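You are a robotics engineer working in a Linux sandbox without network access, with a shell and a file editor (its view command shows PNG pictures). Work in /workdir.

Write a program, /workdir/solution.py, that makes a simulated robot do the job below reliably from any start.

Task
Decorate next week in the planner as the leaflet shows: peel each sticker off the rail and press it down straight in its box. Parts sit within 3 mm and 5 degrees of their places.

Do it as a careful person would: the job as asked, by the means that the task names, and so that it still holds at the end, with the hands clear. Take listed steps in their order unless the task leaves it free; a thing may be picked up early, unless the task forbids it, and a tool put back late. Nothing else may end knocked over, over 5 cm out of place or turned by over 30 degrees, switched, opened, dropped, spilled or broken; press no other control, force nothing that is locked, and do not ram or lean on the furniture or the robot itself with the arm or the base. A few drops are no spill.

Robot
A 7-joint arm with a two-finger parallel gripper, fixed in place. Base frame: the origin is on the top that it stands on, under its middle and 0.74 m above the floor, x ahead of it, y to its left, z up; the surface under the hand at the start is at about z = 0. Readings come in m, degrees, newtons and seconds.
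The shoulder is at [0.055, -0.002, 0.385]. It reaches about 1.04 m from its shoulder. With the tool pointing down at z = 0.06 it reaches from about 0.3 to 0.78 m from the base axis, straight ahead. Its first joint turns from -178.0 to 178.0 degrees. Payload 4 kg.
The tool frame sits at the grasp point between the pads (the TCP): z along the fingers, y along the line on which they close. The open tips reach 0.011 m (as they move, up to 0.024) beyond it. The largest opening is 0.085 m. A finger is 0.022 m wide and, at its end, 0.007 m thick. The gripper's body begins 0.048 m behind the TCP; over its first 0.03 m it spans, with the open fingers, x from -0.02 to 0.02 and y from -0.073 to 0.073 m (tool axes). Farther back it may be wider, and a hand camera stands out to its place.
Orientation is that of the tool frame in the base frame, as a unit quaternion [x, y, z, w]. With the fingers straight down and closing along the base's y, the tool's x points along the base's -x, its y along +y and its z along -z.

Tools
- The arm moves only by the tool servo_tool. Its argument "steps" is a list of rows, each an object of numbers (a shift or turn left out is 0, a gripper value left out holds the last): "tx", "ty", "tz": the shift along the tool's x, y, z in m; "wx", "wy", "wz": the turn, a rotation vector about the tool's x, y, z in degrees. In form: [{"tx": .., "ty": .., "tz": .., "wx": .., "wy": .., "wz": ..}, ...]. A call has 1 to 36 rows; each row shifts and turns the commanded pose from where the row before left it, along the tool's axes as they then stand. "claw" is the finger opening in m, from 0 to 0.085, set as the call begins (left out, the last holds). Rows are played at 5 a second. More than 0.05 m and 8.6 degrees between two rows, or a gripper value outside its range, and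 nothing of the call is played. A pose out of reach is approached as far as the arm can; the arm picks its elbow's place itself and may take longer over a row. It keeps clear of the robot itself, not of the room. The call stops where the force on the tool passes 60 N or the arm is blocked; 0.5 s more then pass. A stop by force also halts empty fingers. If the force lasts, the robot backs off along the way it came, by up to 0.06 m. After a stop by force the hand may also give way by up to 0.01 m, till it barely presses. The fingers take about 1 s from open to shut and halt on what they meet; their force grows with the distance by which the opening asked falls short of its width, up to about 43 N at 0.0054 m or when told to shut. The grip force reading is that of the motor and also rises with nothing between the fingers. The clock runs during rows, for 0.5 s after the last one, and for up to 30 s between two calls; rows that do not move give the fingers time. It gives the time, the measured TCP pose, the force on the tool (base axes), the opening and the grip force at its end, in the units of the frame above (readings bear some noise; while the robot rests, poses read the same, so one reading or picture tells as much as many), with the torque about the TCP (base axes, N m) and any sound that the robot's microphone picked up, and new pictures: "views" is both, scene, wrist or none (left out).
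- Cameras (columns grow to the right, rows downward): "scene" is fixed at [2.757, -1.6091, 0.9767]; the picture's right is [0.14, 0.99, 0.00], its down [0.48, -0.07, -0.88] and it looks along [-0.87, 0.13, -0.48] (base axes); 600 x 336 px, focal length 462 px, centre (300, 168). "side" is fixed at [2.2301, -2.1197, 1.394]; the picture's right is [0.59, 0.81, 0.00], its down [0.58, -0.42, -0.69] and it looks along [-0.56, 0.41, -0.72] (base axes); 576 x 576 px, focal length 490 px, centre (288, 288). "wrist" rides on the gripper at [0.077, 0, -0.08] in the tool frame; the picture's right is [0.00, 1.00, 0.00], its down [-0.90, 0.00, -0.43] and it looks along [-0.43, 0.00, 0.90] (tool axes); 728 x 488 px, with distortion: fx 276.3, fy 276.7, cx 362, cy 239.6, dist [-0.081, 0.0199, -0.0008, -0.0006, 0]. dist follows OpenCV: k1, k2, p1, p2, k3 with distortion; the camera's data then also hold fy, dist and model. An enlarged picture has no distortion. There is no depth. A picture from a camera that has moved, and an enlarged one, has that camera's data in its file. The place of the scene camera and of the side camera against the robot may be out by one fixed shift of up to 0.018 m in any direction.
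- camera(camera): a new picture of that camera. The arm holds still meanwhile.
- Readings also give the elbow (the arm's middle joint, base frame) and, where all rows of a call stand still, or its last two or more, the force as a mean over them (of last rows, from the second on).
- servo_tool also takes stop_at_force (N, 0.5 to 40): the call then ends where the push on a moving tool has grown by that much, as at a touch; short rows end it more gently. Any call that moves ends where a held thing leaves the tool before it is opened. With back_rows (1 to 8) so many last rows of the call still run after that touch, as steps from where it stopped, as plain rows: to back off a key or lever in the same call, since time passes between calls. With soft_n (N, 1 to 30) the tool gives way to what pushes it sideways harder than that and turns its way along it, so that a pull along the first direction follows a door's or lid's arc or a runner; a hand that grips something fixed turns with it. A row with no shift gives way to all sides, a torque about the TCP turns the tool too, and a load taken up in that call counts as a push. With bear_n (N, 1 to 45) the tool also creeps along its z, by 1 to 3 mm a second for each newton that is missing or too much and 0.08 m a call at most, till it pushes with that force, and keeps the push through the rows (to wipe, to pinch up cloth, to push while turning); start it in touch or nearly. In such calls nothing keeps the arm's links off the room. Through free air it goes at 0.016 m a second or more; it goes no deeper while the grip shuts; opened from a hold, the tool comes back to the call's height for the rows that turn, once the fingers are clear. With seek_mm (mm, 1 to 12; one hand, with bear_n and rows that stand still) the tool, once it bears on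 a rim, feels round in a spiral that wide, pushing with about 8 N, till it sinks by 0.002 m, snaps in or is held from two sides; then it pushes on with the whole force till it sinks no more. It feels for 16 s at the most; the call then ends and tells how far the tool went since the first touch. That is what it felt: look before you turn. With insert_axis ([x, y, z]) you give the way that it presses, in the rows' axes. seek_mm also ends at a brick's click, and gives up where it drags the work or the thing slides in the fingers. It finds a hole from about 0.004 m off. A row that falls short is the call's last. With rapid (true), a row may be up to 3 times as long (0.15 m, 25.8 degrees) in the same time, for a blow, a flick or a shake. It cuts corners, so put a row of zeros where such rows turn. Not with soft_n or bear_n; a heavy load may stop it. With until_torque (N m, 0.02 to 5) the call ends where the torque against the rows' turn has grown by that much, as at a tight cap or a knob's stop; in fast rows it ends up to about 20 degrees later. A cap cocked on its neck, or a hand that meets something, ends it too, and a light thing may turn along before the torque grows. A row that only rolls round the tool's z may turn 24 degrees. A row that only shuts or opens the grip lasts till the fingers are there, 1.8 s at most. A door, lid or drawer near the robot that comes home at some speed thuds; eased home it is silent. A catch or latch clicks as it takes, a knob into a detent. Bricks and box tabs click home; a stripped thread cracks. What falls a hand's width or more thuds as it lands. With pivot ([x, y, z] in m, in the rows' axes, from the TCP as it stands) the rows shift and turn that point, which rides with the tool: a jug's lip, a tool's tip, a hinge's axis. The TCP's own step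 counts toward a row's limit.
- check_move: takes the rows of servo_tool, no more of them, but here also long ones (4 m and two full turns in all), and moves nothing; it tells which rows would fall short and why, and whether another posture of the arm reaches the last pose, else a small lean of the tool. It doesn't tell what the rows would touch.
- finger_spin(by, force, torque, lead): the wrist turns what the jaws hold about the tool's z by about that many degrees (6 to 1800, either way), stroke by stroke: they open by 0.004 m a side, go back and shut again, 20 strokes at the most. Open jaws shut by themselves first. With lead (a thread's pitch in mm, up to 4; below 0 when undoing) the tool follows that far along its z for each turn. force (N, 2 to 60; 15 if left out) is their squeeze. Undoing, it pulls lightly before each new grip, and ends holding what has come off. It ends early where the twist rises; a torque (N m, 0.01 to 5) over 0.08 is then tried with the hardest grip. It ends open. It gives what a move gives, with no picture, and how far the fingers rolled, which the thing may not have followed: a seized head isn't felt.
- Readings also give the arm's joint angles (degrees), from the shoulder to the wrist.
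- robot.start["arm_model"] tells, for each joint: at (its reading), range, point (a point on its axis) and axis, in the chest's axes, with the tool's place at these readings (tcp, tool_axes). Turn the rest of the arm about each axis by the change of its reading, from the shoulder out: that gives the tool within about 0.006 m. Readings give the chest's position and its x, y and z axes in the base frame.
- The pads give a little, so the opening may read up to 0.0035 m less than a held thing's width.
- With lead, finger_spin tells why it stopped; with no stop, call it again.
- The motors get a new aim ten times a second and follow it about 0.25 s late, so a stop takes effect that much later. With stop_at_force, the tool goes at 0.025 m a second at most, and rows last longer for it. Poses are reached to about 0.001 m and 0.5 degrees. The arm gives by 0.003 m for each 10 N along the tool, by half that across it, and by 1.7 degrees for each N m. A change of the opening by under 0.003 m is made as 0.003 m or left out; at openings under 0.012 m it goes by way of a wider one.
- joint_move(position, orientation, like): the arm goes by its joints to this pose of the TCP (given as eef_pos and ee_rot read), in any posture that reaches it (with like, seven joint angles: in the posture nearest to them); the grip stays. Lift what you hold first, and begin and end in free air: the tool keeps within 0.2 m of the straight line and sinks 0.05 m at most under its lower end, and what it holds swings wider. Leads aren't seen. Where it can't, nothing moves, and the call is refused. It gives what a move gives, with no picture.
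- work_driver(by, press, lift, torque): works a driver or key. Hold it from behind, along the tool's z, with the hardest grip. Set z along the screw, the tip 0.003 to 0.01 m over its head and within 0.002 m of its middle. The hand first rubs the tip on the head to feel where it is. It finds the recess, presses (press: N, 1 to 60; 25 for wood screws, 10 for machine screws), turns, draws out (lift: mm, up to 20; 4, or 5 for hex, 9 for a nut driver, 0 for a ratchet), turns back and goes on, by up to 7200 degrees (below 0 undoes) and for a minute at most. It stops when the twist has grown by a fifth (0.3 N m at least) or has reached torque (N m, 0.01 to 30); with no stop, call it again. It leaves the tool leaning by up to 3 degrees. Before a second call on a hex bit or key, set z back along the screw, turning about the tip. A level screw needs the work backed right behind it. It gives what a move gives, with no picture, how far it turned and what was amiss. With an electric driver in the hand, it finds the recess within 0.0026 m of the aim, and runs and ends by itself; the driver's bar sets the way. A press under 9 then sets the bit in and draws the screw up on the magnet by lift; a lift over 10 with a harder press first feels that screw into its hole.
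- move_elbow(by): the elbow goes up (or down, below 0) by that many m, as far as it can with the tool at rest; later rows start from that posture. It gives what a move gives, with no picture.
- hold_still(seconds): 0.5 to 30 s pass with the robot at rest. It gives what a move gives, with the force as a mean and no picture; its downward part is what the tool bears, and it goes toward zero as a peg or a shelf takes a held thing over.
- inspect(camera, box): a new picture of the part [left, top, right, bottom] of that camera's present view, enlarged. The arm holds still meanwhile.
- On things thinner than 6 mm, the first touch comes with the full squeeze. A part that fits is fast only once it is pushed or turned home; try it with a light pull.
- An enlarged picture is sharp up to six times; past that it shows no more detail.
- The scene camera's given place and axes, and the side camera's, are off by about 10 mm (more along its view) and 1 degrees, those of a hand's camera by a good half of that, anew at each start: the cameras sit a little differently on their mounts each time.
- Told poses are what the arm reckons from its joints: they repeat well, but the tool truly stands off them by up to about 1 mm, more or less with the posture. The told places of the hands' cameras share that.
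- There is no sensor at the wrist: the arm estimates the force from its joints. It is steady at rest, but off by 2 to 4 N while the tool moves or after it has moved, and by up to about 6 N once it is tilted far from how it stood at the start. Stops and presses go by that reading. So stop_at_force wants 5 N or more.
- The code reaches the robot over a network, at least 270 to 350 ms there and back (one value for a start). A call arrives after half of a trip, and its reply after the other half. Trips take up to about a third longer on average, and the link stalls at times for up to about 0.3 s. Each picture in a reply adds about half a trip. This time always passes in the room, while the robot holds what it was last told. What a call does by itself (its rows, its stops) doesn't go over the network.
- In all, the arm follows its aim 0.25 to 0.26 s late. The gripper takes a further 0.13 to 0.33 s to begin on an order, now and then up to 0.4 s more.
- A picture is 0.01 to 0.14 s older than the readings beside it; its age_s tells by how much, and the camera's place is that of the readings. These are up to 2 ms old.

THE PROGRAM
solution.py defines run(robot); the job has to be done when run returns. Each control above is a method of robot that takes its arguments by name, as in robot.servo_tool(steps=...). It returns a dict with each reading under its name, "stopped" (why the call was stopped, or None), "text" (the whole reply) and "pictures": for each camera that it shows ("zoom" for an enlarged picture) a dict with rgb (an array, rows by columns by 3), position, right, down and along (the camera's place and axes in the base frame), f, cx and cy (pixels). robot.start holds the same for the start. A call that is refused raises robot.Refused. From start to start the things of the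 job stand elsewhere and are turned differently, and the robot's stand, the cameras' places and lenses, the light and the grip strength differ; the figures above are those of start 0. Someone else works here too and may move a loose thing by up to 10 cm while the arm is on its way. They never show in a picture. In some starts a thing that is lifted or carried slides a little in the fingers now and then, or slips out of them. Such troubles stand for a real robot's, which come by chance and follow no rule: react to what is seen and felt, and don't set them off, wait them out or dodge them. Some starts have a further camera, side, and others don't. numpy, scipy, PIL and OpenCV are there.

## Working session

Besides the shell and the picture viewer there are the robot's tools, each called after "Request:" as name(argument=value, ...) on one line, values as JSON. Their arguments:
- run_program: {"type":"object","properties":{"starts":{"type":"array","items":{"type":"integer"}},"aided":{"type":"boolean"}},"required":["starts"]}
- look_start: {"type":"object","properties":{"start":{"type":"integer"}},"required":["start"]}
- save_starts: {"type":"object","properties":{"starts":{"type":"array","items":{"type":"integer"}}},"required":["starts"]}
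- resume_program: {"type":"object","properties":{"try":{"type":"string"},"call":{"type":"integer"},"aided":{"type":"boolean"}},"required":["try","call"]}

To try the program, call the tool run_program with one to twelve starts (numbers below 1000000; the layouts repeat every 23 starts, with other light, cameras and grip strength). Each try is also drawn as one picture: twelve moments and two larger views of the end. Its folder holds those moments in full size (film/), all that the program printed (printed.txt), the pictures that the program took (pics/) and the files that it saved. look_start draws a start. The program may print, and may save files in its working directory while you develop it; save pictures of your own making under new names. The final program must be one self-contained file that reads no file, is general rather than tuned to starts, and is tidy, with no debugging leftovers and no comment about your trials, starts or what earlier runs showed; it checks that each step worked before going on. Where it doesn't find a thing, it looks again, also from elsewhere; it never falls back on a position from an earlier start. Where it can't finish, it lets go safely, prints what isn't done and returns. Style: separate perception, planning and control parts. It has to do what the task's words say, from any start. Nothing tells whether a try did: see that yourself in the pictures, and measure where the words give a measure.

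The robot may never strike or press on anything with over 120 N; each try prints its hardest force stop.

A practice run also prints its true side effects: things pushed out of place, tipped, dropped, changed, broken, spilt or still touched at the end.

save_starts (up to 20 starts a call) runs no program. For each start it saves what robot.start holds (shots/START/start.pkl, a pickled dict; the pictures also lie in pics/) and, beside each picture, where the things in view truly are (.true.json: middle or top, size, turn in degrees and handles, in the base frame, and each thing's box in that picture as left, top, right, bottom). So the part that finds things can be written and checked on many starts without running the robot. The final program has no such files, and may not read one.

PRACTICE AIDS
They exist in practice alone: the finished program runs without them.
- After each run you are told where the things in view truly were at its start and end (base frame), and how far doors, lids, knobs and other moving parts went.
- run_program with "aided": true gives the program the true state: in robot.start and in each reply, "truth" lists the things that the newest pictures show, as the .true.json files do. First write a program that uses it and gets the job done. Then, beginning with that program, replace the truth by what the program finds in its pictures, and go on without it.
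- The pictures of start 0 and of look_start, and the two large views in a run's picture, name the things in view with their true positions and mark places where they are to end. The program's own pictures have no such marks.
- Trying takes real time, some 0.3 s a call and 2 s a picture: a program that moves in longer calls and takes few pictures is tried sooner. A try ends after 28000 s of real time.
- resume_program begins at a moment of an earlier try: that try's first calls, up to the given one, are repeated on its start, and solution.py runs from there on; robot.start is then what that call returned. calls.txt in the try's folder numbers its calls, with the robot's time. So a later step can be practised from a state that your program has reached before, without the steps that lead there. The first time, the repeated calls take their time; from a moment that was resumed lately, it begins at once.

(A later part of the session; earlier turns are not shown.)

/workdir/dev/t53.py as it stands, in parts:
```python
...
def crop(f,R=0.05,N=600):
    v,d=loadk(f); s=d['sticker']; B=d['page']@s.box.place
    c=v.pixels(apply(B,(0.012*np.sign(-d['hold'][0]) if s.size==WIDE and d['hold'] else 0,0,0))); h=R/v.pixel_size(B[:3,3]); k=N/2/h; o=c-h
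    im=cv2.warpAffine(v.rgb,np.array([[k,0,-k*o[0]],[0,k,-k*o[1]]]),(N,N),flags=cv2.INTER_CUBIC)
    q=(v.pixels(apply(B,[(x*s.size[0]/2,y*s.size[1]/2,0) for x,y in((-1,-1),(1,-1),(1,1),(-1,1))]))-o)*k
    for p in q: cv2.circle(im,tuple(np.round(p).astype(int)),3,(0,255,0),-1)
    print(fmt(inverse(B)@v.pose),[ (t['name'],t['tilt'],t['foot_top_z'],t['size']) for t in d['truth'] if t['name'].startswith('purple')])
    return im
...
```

View /workdir/tmp/z6999.png

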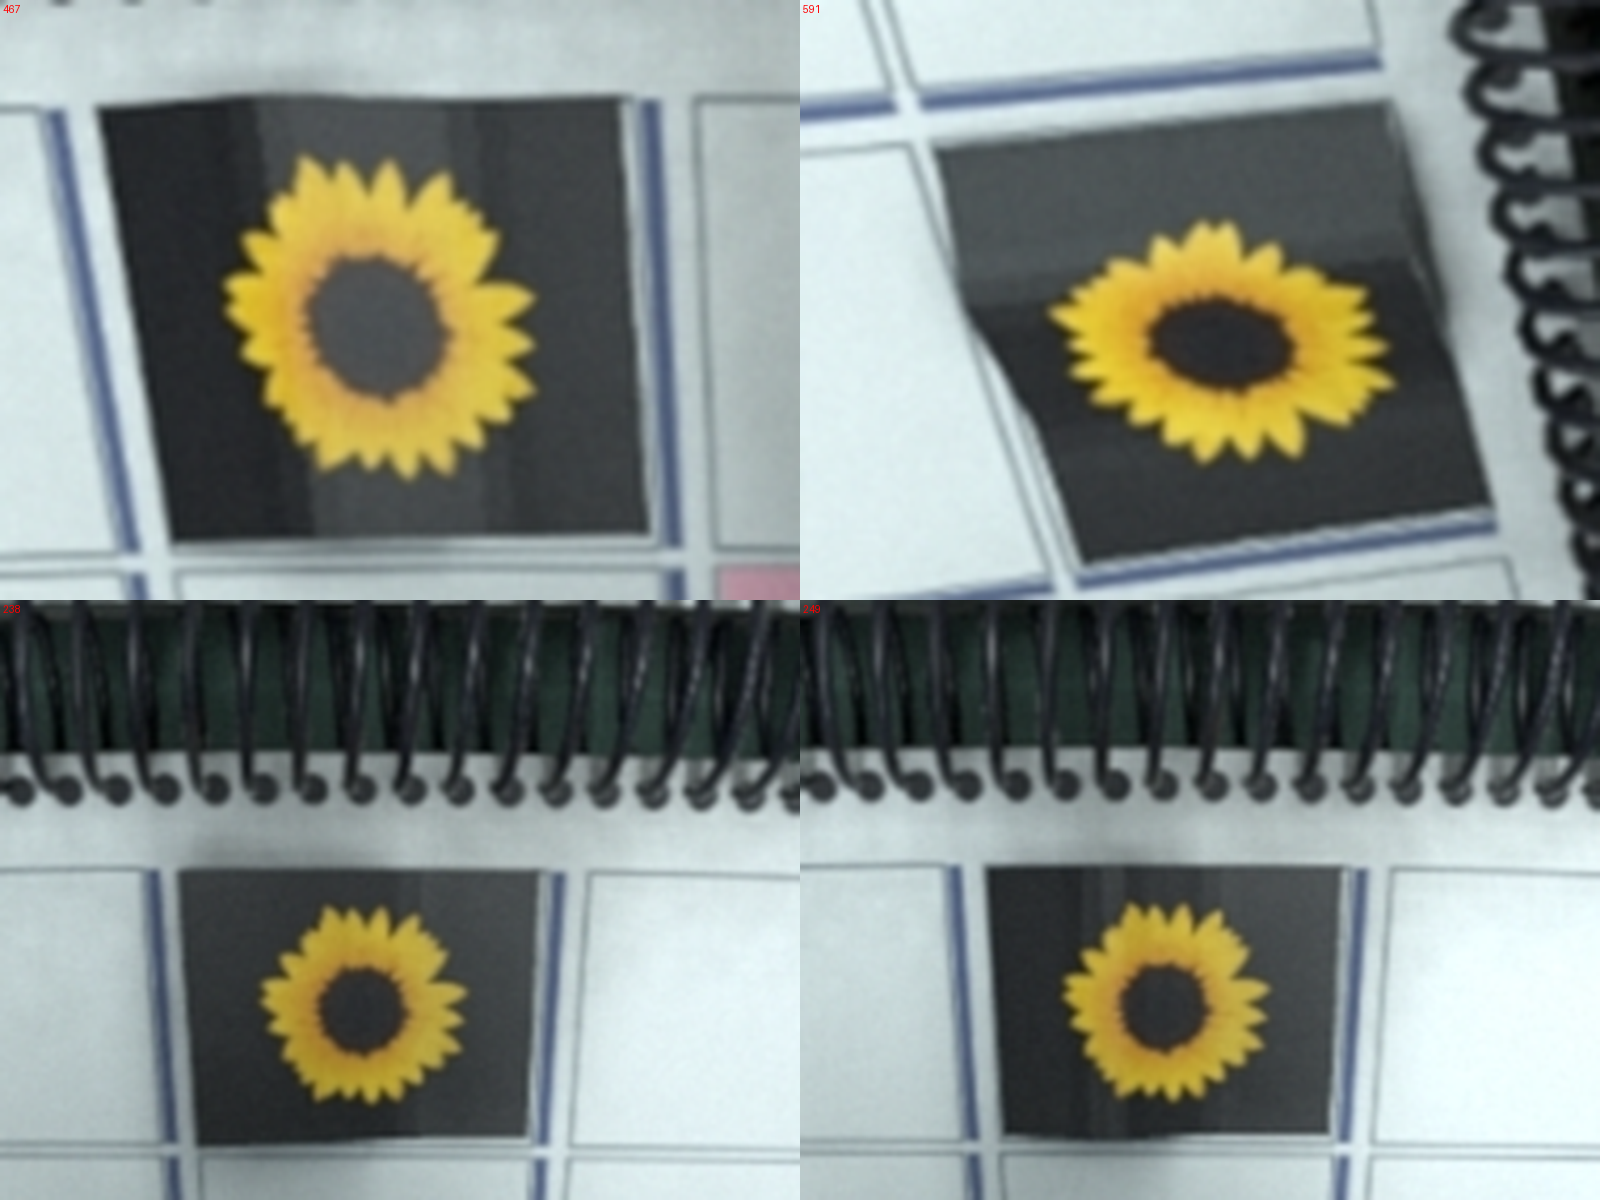

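```bash
cd /workdir; cat dev/ld.py; cat dev/fake.py; sed -n 125,225p src/g_plan.py; grep -n "def seen_middle_slope" -A32 src/*.py | cut -d- -f3-; cat runs/053_start6999/pics/231_wrist.json; for d in runs/04[6-9]* runs/05[0-2]*; do echo $d $(stat -c %y $d/solution.py | cut -c12-19) $(stat -c %y $d/film.png | cut -c12-19) $(wc -l < $d/calls.txt); done
```

```text
import glob,pickle,sys,os,time
for _f in sorted(glob.glob('/workdir/src/[a-y]_*.py')): exec(compile(open(_f).read(),_f,'exec'))
np.set_printoptions(precision=4, suppress=True, linewidth=170)
def loadv(path,mount=None,opening=0.0):
    d=pickle.load(open(path,'rb'))
    tool=frame(Rotation.from_quat(d['ee_rot']).as_matrix(),d['eef_pos'])
    v=View(d['pic'],mount,tool,d.get('gap',opening)); v.truth=d.get('truth'); return v
def show(ims,cols=3,w=600,name='a'):
    out=[]
    for im in ims:
        im=np.clip(im,0,255).astype(np.uint8)
        if im.ndim==2: im=np.dstack([im]*3)
        out.append(cv2.resize(im,(w,max(1,int(im.shape[0]*w/im.shape[1]))),interpolation=cv2.INTER_AREA if w<im.shape[1] else cv2.INTER_LINEAR))
    h=max(i.shape[0] for i in out); out=[cv2.copyMakeBorder(i,0,h-i.shape[0]+2,0,2,0) for i in out]
    while len(out)%cols: out.append(out[0]*0)
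    cv2.imwrite(f'/workdir/pics/{name}.png',np.vstack([np.hstack(out[i:i+cols]) for i in range(0,len(out),cols)])[:,:,::-1])
BX={b.name:b for b in BOXES}
def loadk(path):
    d=pickle.load(open(path,'rb')); d['pic']['rgb']=cv2.imdecode(d['pic']['rgb'],1)
    m=Mount(); m.values=d['mount']; v=View(d['pic'],m,d['tool'],d['opening'])
    if 'sticker' in d:
        s=d['sticker']; d['sticker']=Sticker(s['size'],s['place'],s['look'].astype(np.float32),BX.get(s['box']))
    if 'filled' in d: d['filled']=[BX[n] for n in d['filled']]
    return v,d
def fmt(T): return 'None' if T is None else '(%.1f %.1f %.1f | %.1f)' % (*(T[:3, 3] * 1000), yaw_of(T))
import json
_CAM=frame(np.column_stack([(0,1,0),(-0.9026,0,-0.4305),(-0.4305,0,0.9026)]),(0.077,0,-0.08))
def loadp(path,mount,opening=0.0):
    j=json.load(open(path+'.json')); j['rgb']=cv2.imread(path+'.png')[:,:,::-1]
    m=Mount(); m.values=mount
    v=View(j,m); return View(j,m,v.told@inverse(_CAM),opening)
def overlay(v,P,marks=None):
    im=v.rgb.copy(); im[v.clear==0]=im[v.clear==0]*0.6+np.array([90,0,0])
    if marks is not None:
        for p,n in zip(v.pixels(apply(P,marks.points)),marks.normals): cv2.circle(im,tuple(np.round(p).astype(int)),2,(0,200,0) if n[0] else (255,0,255),-1)
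    return im
"""kinematic dry run of the whole job: python3 fake.py layouts..."""
exec(open('ld.py').read()); exec(open('truths.py').read()); exec(open('t23.py').read().split("if __name__")[0].split("\n",1)[1])
class Fake:
    class Refused(Exception): pass
    def __init__(s,st):
        s.start=st; s.m=ArmModel(st); s.q=np.array(st['joint angles'],float); s.cmd=s.m.tool; s.gap=0.085; s.held=False; s.t=0; s.job=None; s.mingap=1; s.maxstrain=0
    def rep(s,stopped=None):
        T=s.m.forward(s.q)[0]
        return {'eef_pos':T[:3,3].tolist(),'ee_rot':Rotation.from_matrix(T[:3,:3]).as_quat().tolist(),'joint angles':s.q.tolist(),'finger_gap':max(s.gap,0.0005*s.held),'stopped':stopped}
    def servo_tool(s,steps,claw=None,**k):
        assert 1<=len(steps)<=36
        if claw is not None: s.gap=claw
        for r in steps:
            v=np.array([r.get(k,0) for k in ('tx','ty','tz','wx','wy','wz')]); assert np.linalg.norm(v[:3])<=0.05 and np.linalg.norm(v[3:])<=8.6
            s.cmd=s.cmd@nudge(np.r_[v[:3],np.radians(v[3:])]); q=s.m.solve(s.cmd,s.q); s.t+=0.2
            if q is not None: s.q=q; s.maxstrain=max(s.maxstrain,s.m.strain(q))
        s.t+=0.9
        return s.rep()
    def joint_move(s,position,orientation,like):
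        s.t+=1+np.abs(np.array(like)-s.q).max()/40; s.q=np.array(like); s.cmd=s.m.forward(s.q)[0]; return s.rep()
def dry(n,P=None):
    st,P0,tr=layout(n)
    if P is None: P=P0
    if P is None: return 'no truth'
    R=P@RAIL_FROM_PLANNER; rb=Fake(st); job=Job(rb); out=[]; G=globals()
    S=lambda: [Sticker(BX[b].size,shift(SX[c],0.004 if BX[b].size==TALL else 0.0025),None,BX[b]) for b,c in sorted(NB.items(),key=lambda i:SX[i[1]]) if BX[b] not in job.filled]
    Hand.look=lambda s,*a: 'view'
    Hand.press=lambda s,w,g,*a: s.follow(w+[g],0.005)
    G.update(spot_planner=lambda *a:P, find_rail=lambda *a:R, find_planner=lambda *a:(P,'m'), learn_mount=lambda *a:P, find_leaflet=lambda *a:R,
      read_leaflet=lambda *a:{BX[b]:1 for b in NB}, find_stickers=lambda v,r,k:[] if k else S(), assign_boxes=lambda *a:[], find_on_rail=lambda v,r,s:(r@s.place,None), is_on_rail=lambda *a:True,
      track_planner=lambda *a:P, seen_middle_slope=lambda *a:0, offset_in_box=lambda *a:np.eye(4), guess_planner=lambda *a:(1,P))
    def peel(sticker,tried):
        rb.held=True; out.append(NB[sticker.box.name][:3])
        try: p=Job.peel(job,sticker,tried)
        except Trouble as e: rb.held=False; out[-1]+='!'+str(e)[-14:]; raise
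        out[-1]+=' %s%d%s%s'%({0:'',90:'L',-90:'R'}[round(yaw_of(p.hold.strip))],p.hold.skew,'' if p.pick_tilt==35 else 'p%d'%p.pick_tilt,'' if p.lay_tilt in(68,64) else 'l%d'%p.lay_tilt); return p
    def lay(s,p,b): Job.lay(job,s,p,b); rb.held=False
    job.peel,job.lay=peel,lay
    t0=time.time()
    try: job.decorate()
    except Trouble as e: out.append('STOP '+str(e))
    return '%d/10 t%.0f cpu%.0f st%.1f '%(len(job.results),rb.t,time.time()-t0,rb.maxstrain)+', '.join(out)
if __name__=='__main__':
    _print=print; print=lambda *a:None
    for n in sys.argv[1:]: _print(n,dry(int(n)),flush=True)

    def outward(self, distance):
        return shift(*apply(self.strip, (0, distance, 0)))

    def lying(self, points):
        """Which points of the sticker's frame lie flat on the page while its end is between the fingers."""
        return apply(inverse(self.strip), points)[..., 1] > self.bend + 0.9 * self.piece

    def dab_points(self):
        """In the sticker's frame: its middle, then two points on each piece from the far edge to the held end."""
        return apply(self.strip, [(0, 0, 0)] + [(side * (-1) ** i * self.width / 4, (1 - i) * self.piece, 0)
                                                for i in range(3) for side in (-1, 1)])


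@dataclass
class Plan:
    hold: Hold
    pick_tilt: float
    lay_tilt: float
    posture: np.ndarray = None  # at the first pose of the legs

    def legs(self, source, target):
        """The main tool poses from the rail, or with no source from the air, to the page, each with the fingers' opening."""
        hold, pick, lay, legs = self.hold, self.pick_tilt, self.lay_tilt, []
        if source is not None:
            before = hold.before(source, pick)
            legs += [(pose, hold.opening(pick)) for pose in (shift(z=0.05) @ before, before, hold.around(source, pick))]
            legs += [(hold.hanging(source, pick, 0.025), 0.0)]
        legs += [(pose, 0.0) for pose in (hold.hanging(target, lay, 0.08), hold.hanging(target, lay, 0.0), hold.pose(target, lay))]
        return legs + [(pose, hold.PARTED) for pose in hold.leaving(target, lay)[1:]]


def holds_for(size, tried=()):
    """(cost, hold) for the ways to pinch a sticker of this size. The plainer and the less tried, the cheaper;
    a skew that brings the camera down toward the page costs more."""
    if size == TALL:
        holds = [(skew / 120, Hold(size, 0, side * skew, side))
                 for skew in (0, 8, 15, 18, 21, 25, 30, 38, 45, 50, 55, 60) for side in (1, -1)]
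    else:
        holds = [(abs(skew - 8) / 120 + (side != end) * skew / 40, Hold(size, 90 * end, end * skew, side))
                 for skew in (4, 8, 14, 22, 32, 44) for end in (1, -1) for side in (1, -1) if side == end or skew < 10]
    return [(cost + 0.3 * sum(np.allclose(hold.grip, other.grip) for other in tried), hold) for cost, hold in holds]


def plans_for(size, holds):
    """(cost, plan) for the ways to carry a sticker with these (cost, hold)s."""
    if size == TALL:
        picks = [(0.0, 35), (0.15, 45), (0.15, 26), (0.4, 55), (0.4, 18)]
        lays = [(0.0, 68), (0.2, 76), (0.3, 62), (0.45, 84)]
    else:
        picks = [(0.0, 35), (0.1, 26), (0.25, 18)]
        lays = [(0.0, 64), (0.1, 72), (0.15, 56), (0.35, 50), (0.25, 80), (0.4, 86)]
    return [(a + b + c, Plan(hold, pick, lay)) for (a, hold), (b, pick), (c, lay) in itertools.product(holds, picks, lays)]


def plan_sticker(room, posture, source, target, plans):
    """The plan with which the arm can best bring a sticker from the rail to its box, or None."""
    options = []
    for cost, plan in plans:
        legs = plan.legs(source, target)
        strain = max(room.model.reach_strain(goal) for goal, _ in legs)
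        if strain < 1:
            options.append((cost + strain, cost, plan, legs))
    best = (np.inf, None)
    for least, cost, plan, legs in sorted(options, key=lambda option: option[0]):
        if least > best[0] - 0.05:
            break
        for candidate in room.model.postures(legs[0][0]):
            known = cost + np.abs(candidate - posture).max() / 2000
            total = known + room.rate(candidate, legs, min(1.0, best[0] - known))
            if total < best[0]:
                best, plan.posture = (total, plan), candidate
    return best[1]


def dab_pose(rotation, point):
    """The tool pose of this orientation with the lowest part of the shut fingertips on a point."""
    corners = np.array([(x, y, TIP_REACH) for x in (-PAD_HALF_WIDTH, PAD_HALF_WIDTH) for y in (-0.0065, 0.0065)]) @ rotation.T
    weights = np.exp((corners[:, 2].min() - corners[:, 2]) / 0.001)
    return frame(rotation, point - weights @ corners / weights.sum())


def plan_dabs(room, posture, hold, place):
    """A posture from which the camera sees a lying sticker and the shut fingers can go on to press it down,
    as upright as can be; or None."""
    outward = np.cross(place[:3, 3] - room.model.shoulder, (0, 0, 1))
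    outward /= np.linalg.norm(outward)
    best = (np.inf, None)
    for lean, spin in itertools.product((0, 10, -10, 20, 30, 40), (0, 180)):
        if abs(lean) / 40 > best[0]:
            break
        rotation = (nudge(np.r_[0, 0, 0, outward * np.radians(lean)]) @ place @ hold.strip @ turn("z", spin) @ turn("x", 180))[:3, :3]
        dabs = [dab_pose(rotation, point) for point in apply(place, hold.dab_points())]
        legs = [(pose, 0.0) for pose in [shift(z=0.02) @ dabs[0]] + dabs]
        for candidate in room.model.postures(sighting(rotation, place[:3, 3], 0.17)):
            cost = abs(lean) / 40 + np.abs(candidate - posture).max() / 1000 + room.rate(candidate, legs)
            if cost < best[0]:
                best = (cost, candidate)
    return best[1]
src/e_find.py:234:def seen_middle_slope(view, place, sticker, hold):
    """The slope of the middle piece of a sticker whose far piece lies at this place and whose held end stands up:
    that of the bent shape which best explains the view."""
    piece, strip = hold.piece, place @ hold.strip
    grid = plane_grid(hold.width / 2 + 0.012, 1.1 * piece, 0.0005) - (0, 0.6 * piece, 0)
    rgb, shown = view.read(apply(strip, grid))
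    seen, ground, eye = tone(rgb)[shown], grid[shown], apply(inverse(strip), view.pose[:3, 3])
    face = Face(sticker, 0.5 * view.pixel_size(place[:3, 3]))

    def raised(y, slope):
        return shift(0, y) @ turn("x", -slope) @ shift(0, -y)

    def sighted(plane):
        start, ends = apply(inverse(plane), eye), apply(inverse(plane), ground)
        return start + (ends - start) * start[2] / (start[2] - ends[:, 2:])

    def misfit(middle, end):
        on_end = sighted(raised(piece / 2, middle) @ raised(-piece / 2, end - middle))
        is_end = on_end[:, 1] < -piece / 2
        points = np.where(is_end[:, None], on_end, sighted(raised(piece / 2, middle)))
        gaps = seen - tone(face.read(apply(hold.strip, points)[None])[0][0])
        on_face = (np.abs(points[:, 0]) < hold.width / 2) & (points[:, 1] > -hold.length / 2)
        gaps[~on_face, 0] *= 0.3  # shadows fall on the page
        for region in (on_face & is_end, on_face & ~is_end, ~on_face):
            gaps[region] -= np.median(gaps[region], 0) if region.any() else 0
        return np.minimum(np.linalg.norm(gaps, axis=-1), 0.5).mean()

    return min(itertools.product(range(-2, 28), range(20, 64, 4)), key=lambda shape: misfit(*shape))[0] if len(seen) else 0


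def colour_gap(a, b):
    """How unlike two faces are in colour and in coarse design."""
    def coarse(look):
{"position": [0.5328, 0.4508, 0.1397], "right": [0.0105, -0.9283, 0.3718], "down": [-0.985, 0.0544, 0.1637], "along": [-0.1722, -0.3679, -0.9138], "f": 276.3, "cx": 362.0, "cy": 239.6, "fy": 276.7, "dist": [-0.081, 0.0199, -0.0008, -0.0006, 0], "model": "radial", "age_s": 0.082}runs/046_start25 22:03:43 00:00:00 154
runs/046_start43 22:04:21 00:00:00 157
runs/046_start47 22:03:43 00:00:00 136
runs/046_start56 22:03:41 00:00:00 180
runs/046_start59 22:03:43 00:00:00 150
runs/046_start60 22:04:20 00:00:00 138
runs/046_start71 22:04:23 00:00:00 154
runs/046_start73 22:04:21 00:00:00 155
runs/047_start47 22:27:44 00:00:00 54
runs/048_start47 22:35:14 00:00:00 61
runs/049_start47 22:37:08 00:00:00 63
runs/050_start1152 22:47:32 00:00:00 563
runs/050_start1191 22:46:55 00:00:00 442
runs/050_start1206 22:47:28 00:00:00 506
runs/050_start1239 22:47:35 00:00:00 524
runs/050_start1250 22:47:35 00:00:00 563
runs/050_start1279 22:46:53 00:00:00 440
runs/050_start1303 22:46:55 00:00:00 481
runs/050_start1324 22:46:56 00:00:00 508
runs/051_start1152 01:08:48 00:00:00 58
runs/051_start1191 01:08:48 00:00:00 143
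runs/051_start1206 01:08:45 00:00:00 138
runs/051_start1239 01:08:11 00:00:00 115
runs/051_start1250 01:08:11 00:00:00 122
runs/051_start1279 01:08:46 00:00:00 152
runs/051_start1303 01:08:10 00:00:00 131
runs/051_start1324 01:08:11 00:00:00 119
runs/052_start1152 01:33:18 00:00:00 72
runs/052_start1191 01:33:57 00:00:00 75
runs/052_start25 01:32:34 00:00:00 73
runs/052_start4 01:32:33 00:00:00 231
runs/052_start41 01:32:33 00:00:00 78
runs/052_start42 01:34:00 00:00:00 72
runs/052_start48 01:32:34 00:00:00 80
runs/052_start64 01:33:16 00:00:00 71
runs/052_start71 01:33:18 00:00:00 76
runs/052_start87 01:33:16 00:00:00 79
```

```bash
cd /workdir; python3 - <<'E'
from PIL import Image, ImageDraw
S=[6900,6950,6975,7024,7049,7076,7100,7125,7150,7175]
im=Image.new('RGB',(597*3,400*4))
for i,s in enumerate(S):
    p=Image.open(f'runs/053_start{s}/film.png').convert('RGB').crop((661,600,1258,1000)); ImageDraw.Draw(p).text((3,3),str(s),fill=(255,0,0)); im.paste(p,(597*(i%3),400*(i//3)))
im.save('tmp/ends053.png')
E
```

```text
(no output)
```

View /workdir/tmp/ends053.png

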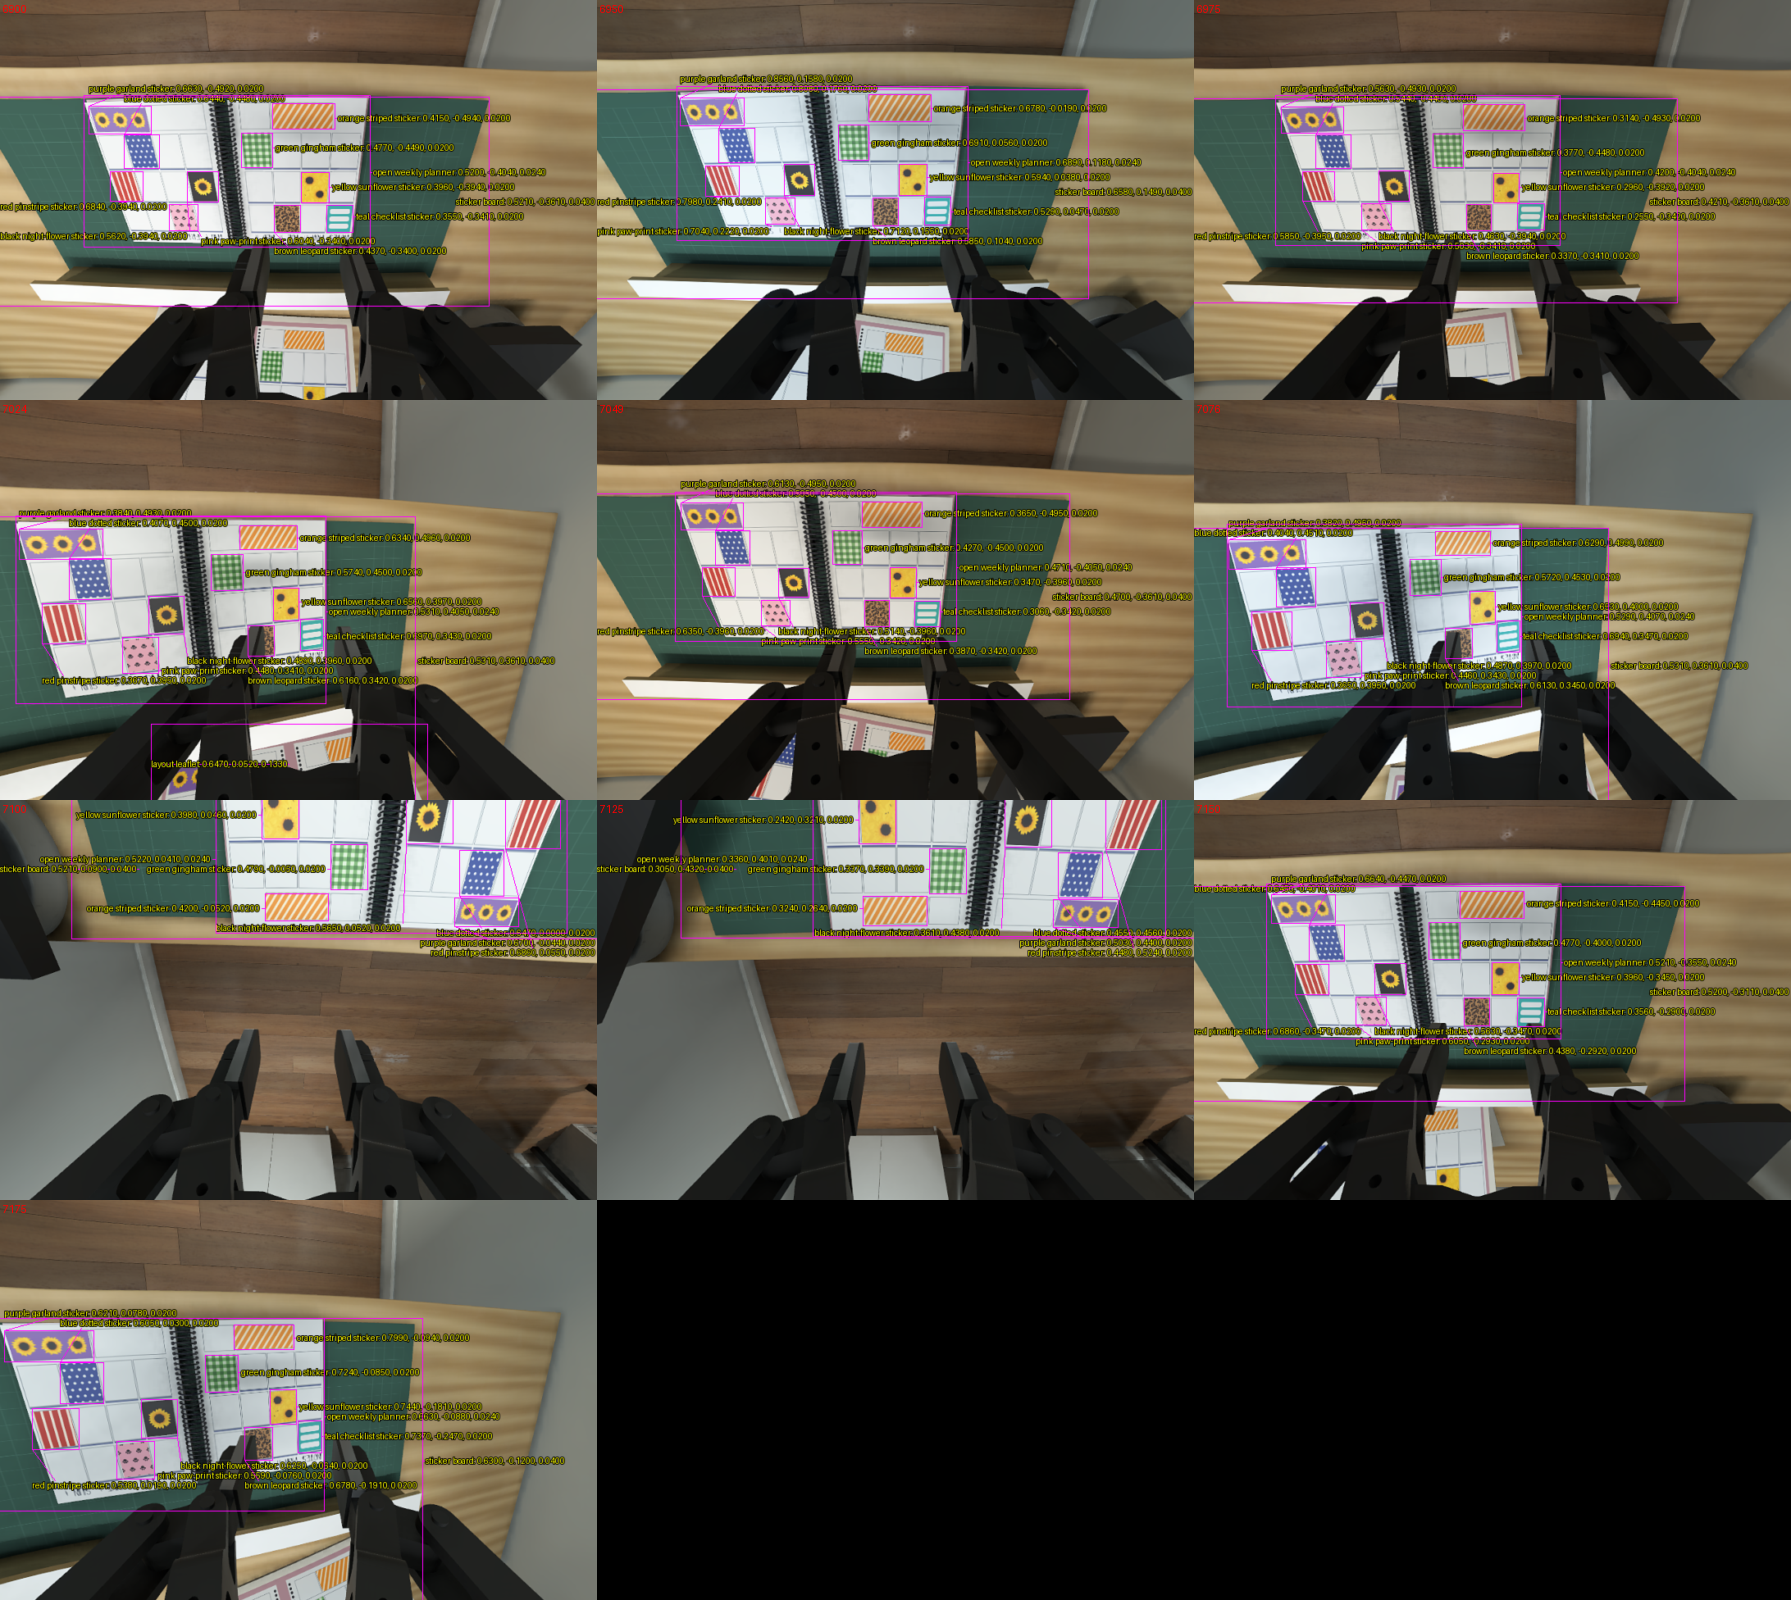

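```bash
cd /workdir; sed -n 1,233p src/e_find.py; cat src/c_view.py | sed -n 1,60p; cat dev/truths.py | head -20
```

```text
def guess_planner(view, around, reach):
    """(score, frame) of the likeliest planner on its mat; the frame may be half a turn out."""
    planes = turned(shift(*around, PAGE_HEIGHT), range(0, 180, 6))
    return mat_pattern(0.012, (MAT_HALF_LENGTH - 0.03, PAGES_HALF[1] - 0.01)).find(view, planes, (reach, reach), 0.4)


def likely_planners(views, least_score):
    """Frames of what looks like the planner in front of the robot, the likeliest first."""
    guesses = [guess_planner(view, (0.4, 0.0), 0.7) for view in views if view]
    return [guess for score, guess in sorted(guesses, key=lambda item: -item[0]) if score > least_score]


def find_planner(view, guess, filled, reach=0.05, yaws=range(-6, 7)):
    """The planner's frame near a guess, with the marks that show it, or (None, None)."""
    score, page = grid_pattern(filled).find(view, turned(guess, yaws), (reach, reach), 0.2)
    return fit_page(view, page, filled) if score > 0.55 else (None, None)


def spot_planner(view, around, filled):
    """The planner's frame wherever a view from above shows it, or None."""
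    _, guess = guess_planner(view, around, 0.36)
    return find_planner(view, guess, filled, 0.05, [*range(-8, 9), *range(172, 189)])[0]


def track_planner(view, page, filled):
    """The planner's frame as a near view shows it, or None unless it lies about where it did."""
    def sharp(points):
        points = apply(page, points)
        return view.read(points)[1] & (view.slant_pixel_size(points) < 0.0014)

    _, rough = mat_pattern(0.004, np.add(PAGES_HALF, (0.05, 0.024)), filled).find(view, [page], (0.11, 0.11), 0.1)
    if apart(rough, page)[0] > 0.025:
        return None
    pattern, reaches = grid_pattern(filled, 0.001, sharp), (0.002, 0.0015)
    fits = [fit_page(view, page, filled, reaches)]
    for height in (0, 0.002, -0.002, 0.004, 0.001, 0.003):  # in a grazing view, a small error of height shifts the lines far
        score, near = pattern.find(view, turned(shift(z=height) @ page, range(-3, 4)), (0.016, 0.016), 0.5)
        if score < 0.45 and not height:
            return None
        fits = sorted([fit for fit in fits + [fit_page(view, near, filled, reaches)] if fit[1]], key=lambda fit: -len(fit[1].rays))
        if len(fits) > 1 and within(inverse(fits[0][0]) @ fits[1][0], (0.0005, 0.3)):
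            break
    return fits[0][0] if fits else None


def calibrate(all_marks, page):
    """The mount's error and the planner's frame that best explain several views, and the misfit in metres."""
    def unpack(values):
        own = [nudge(part) for part in values[10:].reshape(-1, 6)]
        return nudge(values[:6]), level(*values[6:10]), own

    def misfit(values):
        error, planner, own = unpack(values)
        misses = [marks.misses(planner @ drift, error) / marks.spread for marks, drift in zip(all_marks, own)]
        drifts = values[10:].reshape(-1, 6) / ([0.0004] * 3 + [0.001] * 3)
        priors = [values[:6] / ([0.005] * 3 + [0.01] * 3), [(values[8] - PAGE_HEIGHT) / 0.0006], drifts.ravel()]
        return np.concatenate(misses + priors)

    start = np.r_[np.zeros(6), page[:2, 3], PAGE_HEIGHT, yaw_of(page), np.zeros(6 * len(all_marks))]
    scale = np.where(np.arange(len(start)) == 9, 0.1, 0.001)
    fit = least_squares(misfit, least_squares(misfit, start, x_scale=scale).x, x_scale=scale, loss="soft_l1")
    return fit.x[:6], unpack(fit.x)[1], float(np.abs(fit.x[10:].reshape(-1, 6)[:, :3]).max())


def learn_mount(mount, views, page):
    """Set the mount's error from views of the empty pages; return the planner's frame, or None if they disagree.
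    Each round reads the views better than the one before."""
    for rounds_done in range(3):
        all_marks = [marks for view in views if (marks := find_planner(view, page, [])[1])]
        if len(all_marks) < 3:
            break
        mount.values, page, misfit = calibrate(all_marks, page)
        if rounds_done and len(all_marks) > 3 and misfit < 0.002:
            return page
    mount.values = np.zeros(6)
    return None


LOOK_PITCH, LOOK_WHITE = 0.00025, 200.0
LEAST_SIGHT, SIGHT_FOR_TURN = 40e-6, 220e-6  # areas of a sticker that tell its place, and its turn too


def read_face(view, place, size, white):
    """A sticker's face in the view, scaled so that the given white reads as LOOK_WHITE."""
    rgb, shown = view.read(apply(place, plane_grid(size[0] / 2, size[1] / 2, LOOK_PITCH)))
    return rgb * (LOOK_WHITE / white), bool(shown.all())


def rail_pattern(pitch, part, describe):
    """The rail's white bar against the darker things around it; part(x, y) tells what of it to go by."""
    grid = plane_grid(RAIL_HALF_LENGTH + 0.03, RAIL_DEPTH / 2 + 0.015, pitch)
    bar = (np.abs(grid[..., :2]) < (RAIL_HALF_LENGTH, RAIL_DEPTH / 2)).all(-1, keepdims=True)
    rgb = np.where(bar, (210, 210, 210), (130, 130, 130)).astype(np.float32)
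    return Pattern(cv2.GaussianBlur(rgb, (0, 0), 0.8), part(np.abs(grid[..., 0]), grid[..., 1]), pitch, describe)


def find_rail(view, guess):
    """The rail's frame near a guess, or None unless the view shows both of its ends."""
    whole_bar = rail_pattern(0.004, lambda x, y: x >= 0, whiteness)
    far_edge = rail_pattern(0.001, lambda x, y: y > 0.011, whiter)
    far_corners = rail_pattern(0.001, lambda x, y: (y > 0.011) & (x > RAIL_HALF_LENGTH - 0.03), whiter)
    middle = guess @ shift(0, RAIL_DEPTH / 2)
    for pattern, yaws, reach, least_share, least_score in ((whole_bar, range(-20, 21), (0.13, 0.12), 0.6, 0.33),
                                                           (far_edge, np.arange(-2, 2.1, 0.2), (0.002, 0.012), 0.4, 0.6),
                                                           (far_corners, [0], (0.25, 0.001), 0.8, 0.62)):
        score, middle = pattern.find(view, turned(middle, yaws), reach, least_share)
        if score < least_score:
            return None
    return middle @ shift(0, -RAIL_DEPTH / 2)


def rail_white(view, place):
    """The colour of the bare rail behind a sticker."""
    rgb, _ = view.read(apply(place @ shift(0, 0.030), plane_grid(0.015, 0.001, 0.001)))
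    return np.maximum(np.median(rgb, (0, 1)), 1)


def fit_outline(view, guess, size, reach):
    """The frame near a guess at which a rectangle of this size lies best on colour edges."""
    def best(planes, reach, pitch):
        w, h = round(size[0] / 2 / pitch), round(size[1] / 2 / pitch)
        upright, across = np.zeros((2, 2 * h + 1, 2 * w + 1), np.float32)
        upright[:, [0, -1]], across[[0, -1]] = 1, 1
        grid, found = plane_grid(size[0] / 2 + reach, size[1] / 2 + reach, pitch), []
        for plane in planes:
            rgb, shown = view.read(apply(plane, grid))
            rise, run = (np.sqrt(np.linalg.norm(part, axis=-1)) * shown
                         for part in np.gradient(cv2.GaussianBlur(tone(rgb), (0, 0), 1.0), axis=(0, 1)))
            scores = (cv2.matchTemplate(run.astype(np.float32), upright, cv2.TM_CCORR)
                      + cv2.matchTemplate(rise.astype(np.float32), across, cv2.TM_CCORR))
            row, column = np.unravel_index(np.argmax(scores), scores.shape)
            x, y = column - (scores.shape[1] - 1) / 2, (scores.shape[0] - 1) / 2 - row
            found.append((scores[row, column], plane @ shift(x * pitch, y * pitch)))
        return max(found, key=lambda item: item[0])[1]

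    rough = best(turned(guess, np.arange(-6, 6.1, 1.5)), reach, 0.0005)
    return best(turned(rough, np.arange(-1.2, 1.3, 0.3)), 0.001, 0.0002)


def taken_spans(view, rail):
    """(middle, width) of the stretches of the rail that a sticker may take up: those where the rail is not white,
    and those that stand out white over its edge, as glare bleaches a pale sticker."""
    strip = plane_grid(RAIL_HALF_LENGTH - 0.005, 0.002, 0.001)
    (back, front, over, _), shown = zip(*(view.read(apply(rail @ shift(0, y), strip)) for y in (RAIL_DEPTH - 0.006, 0.010, -0.007, -0.022)))
    shown, bare = np.all(shown, (0, 1)), cv2.blur(tone(back), (15, 5)).mean(0)
    front, over = (np.linalg.norm(tone(rgb) - bare, axis=-1).mean(0) for rgb in (front, over))
    spans = []
    for taken in (front > 0.14, (front > 0.14) | (over < 0.2)):
        taken = cv2.morphologyEx(np.pad(taken & shown, 9).astype(np.uint8), cv2.MORPH_CLOSE, np.ones(9, np.uint8)).ravel()
        spans += [(strip[0, first:last, 0].mean(), (last - first) * 0.001) for first, last in np.flatnonzero(np.diff(taken)).reshape(-1, 2) - 8
                  if shown[max(first - 3, 0):last + 3].all()]
    return spans


def find_stickers(view, rail, known):
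    """The stickers on the part of the rail that the view shows, but for those already known."""
    stickers = []
    for x, width in sorted(taken_spans(view, rail), key=lambda span: min(abs(span[1] - size[0]) for size in (TALL, WIDE))):
        size = min((TALL, WIDE), key=lambda size: abs(size[0] - width))
        if abs(size[0] - width) > 0.009 or any(abs(x - other.place[0, 3]) < (size[0] + other.size[0]) / 2 for other in known + stickers):
            continue
        place = fit_outline(view, rail @ shift(x, 0.003), size, 0.006)
        look, whole = read_face(view, place, size, rail_white(view, place))
        if whole:
            stickers.append(Sticker(size, inverse(rail) @ place, look))
    return stickers


def likeness(a, b):
    """How well the designs of two faces agree, from -1 to 1, allowing for a small shift."""
    a, b = (cv2.GaussianBlur(tone(look), (0, 0), 4) for look in (a, b))
    return float(cv2.matchTemplate(a, b[14:-14, 14:-14], cv2.TM_CCOEFF_NORMED).max())


def find_on_rail(view, rail, sticker):
    """The sticker's frame and face near its known place on the rail, or (None, None)."""
    place = fit_outline(view, rail @ sticker.place, sticker.size, 0.006)
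    look, whole = read_face(view, place, sticker.size, rail_white(view, place))
    return (place, look) if whole and likeness(look, sticker.look) > 0.35 else (None, None)


class Face:
    """A sticker on white paper, to be read like a view at points of its own frame."""

    def __init__(self, sticker, blur):
        rgb = np.pad(sticker.look, ((24, 24), (24, 24), (0, 0)), constant_values=LOOK_WHITE)
        self.rgb = cv2.GaussianBlur(rgb.astype(np.float32), (0, 0), blur / LOOK_PITCH)

    def read(self, points):
        uv = (points[..., :2] * (1, -1) / LOOK_PITCH + (np.array(self.rgb.shape[1::-1]) - 1) / 2).astype(np.float32)
        return cv2.remap(self.rgb, uv, None, cv2.INTER_LINEAR, borderMode=cv2.BORDER_REPLICATE), np.ones(uv.shape[:2], bool)


def match_face(view, place, sticker, part, searches):
    """Find a sticker near a place, going by part(points) of that place as far as the view shows it, in searches
    of (pitch, yaws, reach). Return the score, its frame against the place, and the area of it that is in sight."""
    score, offset = Pattern.HIDDEN, np.eye(4)
    for pitch, yaws, reach in searches:
        grid = plane_grid(*(np.divide(sticker.size, 2) + 0.004), pitch)
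        rgb, shown = view.read(apply(place, grid))
        mask = shown & part(grid)
        area = (mask & inside(grid, sticker.size)).sum() * pitch ** 2
        if area < LEAST_SIGHT:
            return Pattern.HIDDEN, np.eye(4), area
        face = Face(sticker, 0.5 * max(view.pixel_size(place[:3, 3]), pitch))
        planes = turned(inverse(offset), yaws if area > SIGHT_FOR_TURN else [0])
        score, place_on_face = Pattern(rgb, mask, pitch, tone).find(face, planes, (reach, reach))
        offset = inverse(place_on_face)
    return score, offset, area


def is_on_rail(view, place, sticker):
    """Whether what the fingers leave in sight of a sticker agrees with its sitting at this place."""
    def over_white(points):
        return inside(points, np.subtract(sticker.size, 0.004)) | (points[..., 1] > 0.001)

    score, _, area = match_face(view, place, sticker, over_white, [(0.001, [0], 0.003)])
    return score > 0.35 or area < SIGHT_FOR_TURN


def offset_in_box(view, page, sticker, filled, part, expected):
    """The frame of a sticker on the page against its box, going by part(points) of the box; None if it is not there.
    A sticker that the gripper hides is taken to lie as expected."""
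    def in_question(points):
        return part(points) & ~covered(apply(sticker.box.place, points), set(filled) - {sticker.box}, 0.002)

    searches = (0.001, range(-12, 13, 2), 0.012), (LOOK_PITCH, np.arange(-2, 2.1, 0.4), 0.0015)
    score, offset, _ = match_face(view, page @ sticker.box.place, sticker, in_question, searches)
    return expected if score == Pattern.HIDDEN else offset if score > 0.5 else None




# ======================================================================================================
# Perception
# ======================================================================================================

class Mount:
    """How the wrist camera truly sits against its told place."""

    def __init__(self):
        self.values = np.zeros(6)

    @property
    def error(self):
        return nudge(self.values)


class View:
    """A picture that can be read at points in space."""

    def __init__(self, picture, mount=None, tool=None, opening=0.0):
        self.rgb = np.asarray(picture["rgb"], np.float32)
        u, _, vt = np.linalg.svd(np.column_stack([picture["right"], picture["down"], picture["along"]]))
        self.told = frame(u @ vt, picture["position"])
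        self.focal = np.array([picture["f"], picture.get("fy", picture["f"])], float)
        self.centre = np.array([picture["cx"], picture["cy"]], float)
        self.distortion = np.array(picture.get("dist", np.zeros(5)), float)
        self.mount = mount or Mount()
        self.tool = tool
        self.clear = self._clear_of_gripper(opening)

    @property
    def pose(self):
        return self.told @ self.mount.error

    def pixels(self, points):
        local = apply(inverse(self.pose), points)
        depth = np.maximum(local[..., 2], 1e-3)
        x, y = np.clip(local[..., 0] / depth, -4, 4), np.clip(local[..., 1] / depth, -4, 4)
        k1, k2, p1, p2, k3 = self.distortion
        r2 = x * x + y * y
        gain = 1 + r2 * (k1 + r2 * (k2 + r2 * k3))
        bent = np.stack([x * gain + 2 * p1 * x * y + p2 * (r2 + 2 * x * x),
                         y * gain + p1 * (r2 + 2 * y * y) + 2 * p2 * x * y], -1)
        return np.where(local[..., 2:] > 1e-3, bent * self.focal + self.centre, -1e4)

    def read(self, points):
        """Colours at a 2D array of points, and whether the picture shows each point."""
        uv = self.pixels(points).astype(np.float32)
        return (cv2.remap(self.rgb, uv, None, cv2.INTER_LINEAR, borderMode=cv2.BORDER_REPLICATE),
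                cv2.remap(self.clear, uv, None, cv2.INTER_NEAREST) > 0)

    def pixel_size(self, points):
        return np.linalg.norm(np.asarray(points) - self.pose[:3, 3], axis=-1) / self.focal[0]

    def slant_pixel_size(self, points):
        """How far a pixel stretches over a level surface at these points."""
        rays = np.asarray(points) - self.pose[:3, 3]
        return self.pixel_size(points) * np.linalg.norm(rays, axis=-1) / np.abs(rays[..., 2])

import json
def start_truth(s):
    tr={}
    import glob
    for f in glob.glob(f'/workdir/shots/{s}/pics/*.true.json'):
        j=json.load(open(f)); j=j if isinstance(j,list) else j['things']
        for t in j: tr[t['name']]=t
    return tr
def planner_truth(tr):
    if 'open weekly planner' in tr:
        t=tr['open weekly planner']; return level(*t['centre'][:2],0.02,t['yaw'])
    if 'sticker board' in tr:
        t=tr['sticker board']; return level(*t['centre'][:2],0.02,t['yaw'])@shift(0,-0.042,0)
    SX=dict(blue=-0.316,yellow=-0.255,green=-0.0926,black=-0.0316,teal=0.0294,red=0.0904,pink=0.2528,brown=0.3138)
    for n,t in tr.items():
        if n.split()[0] in SX: return level(*t['centre'][:2],0.02,t['yaw'])@shift(-SX[n.split()[0]],-0.164,0)
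```

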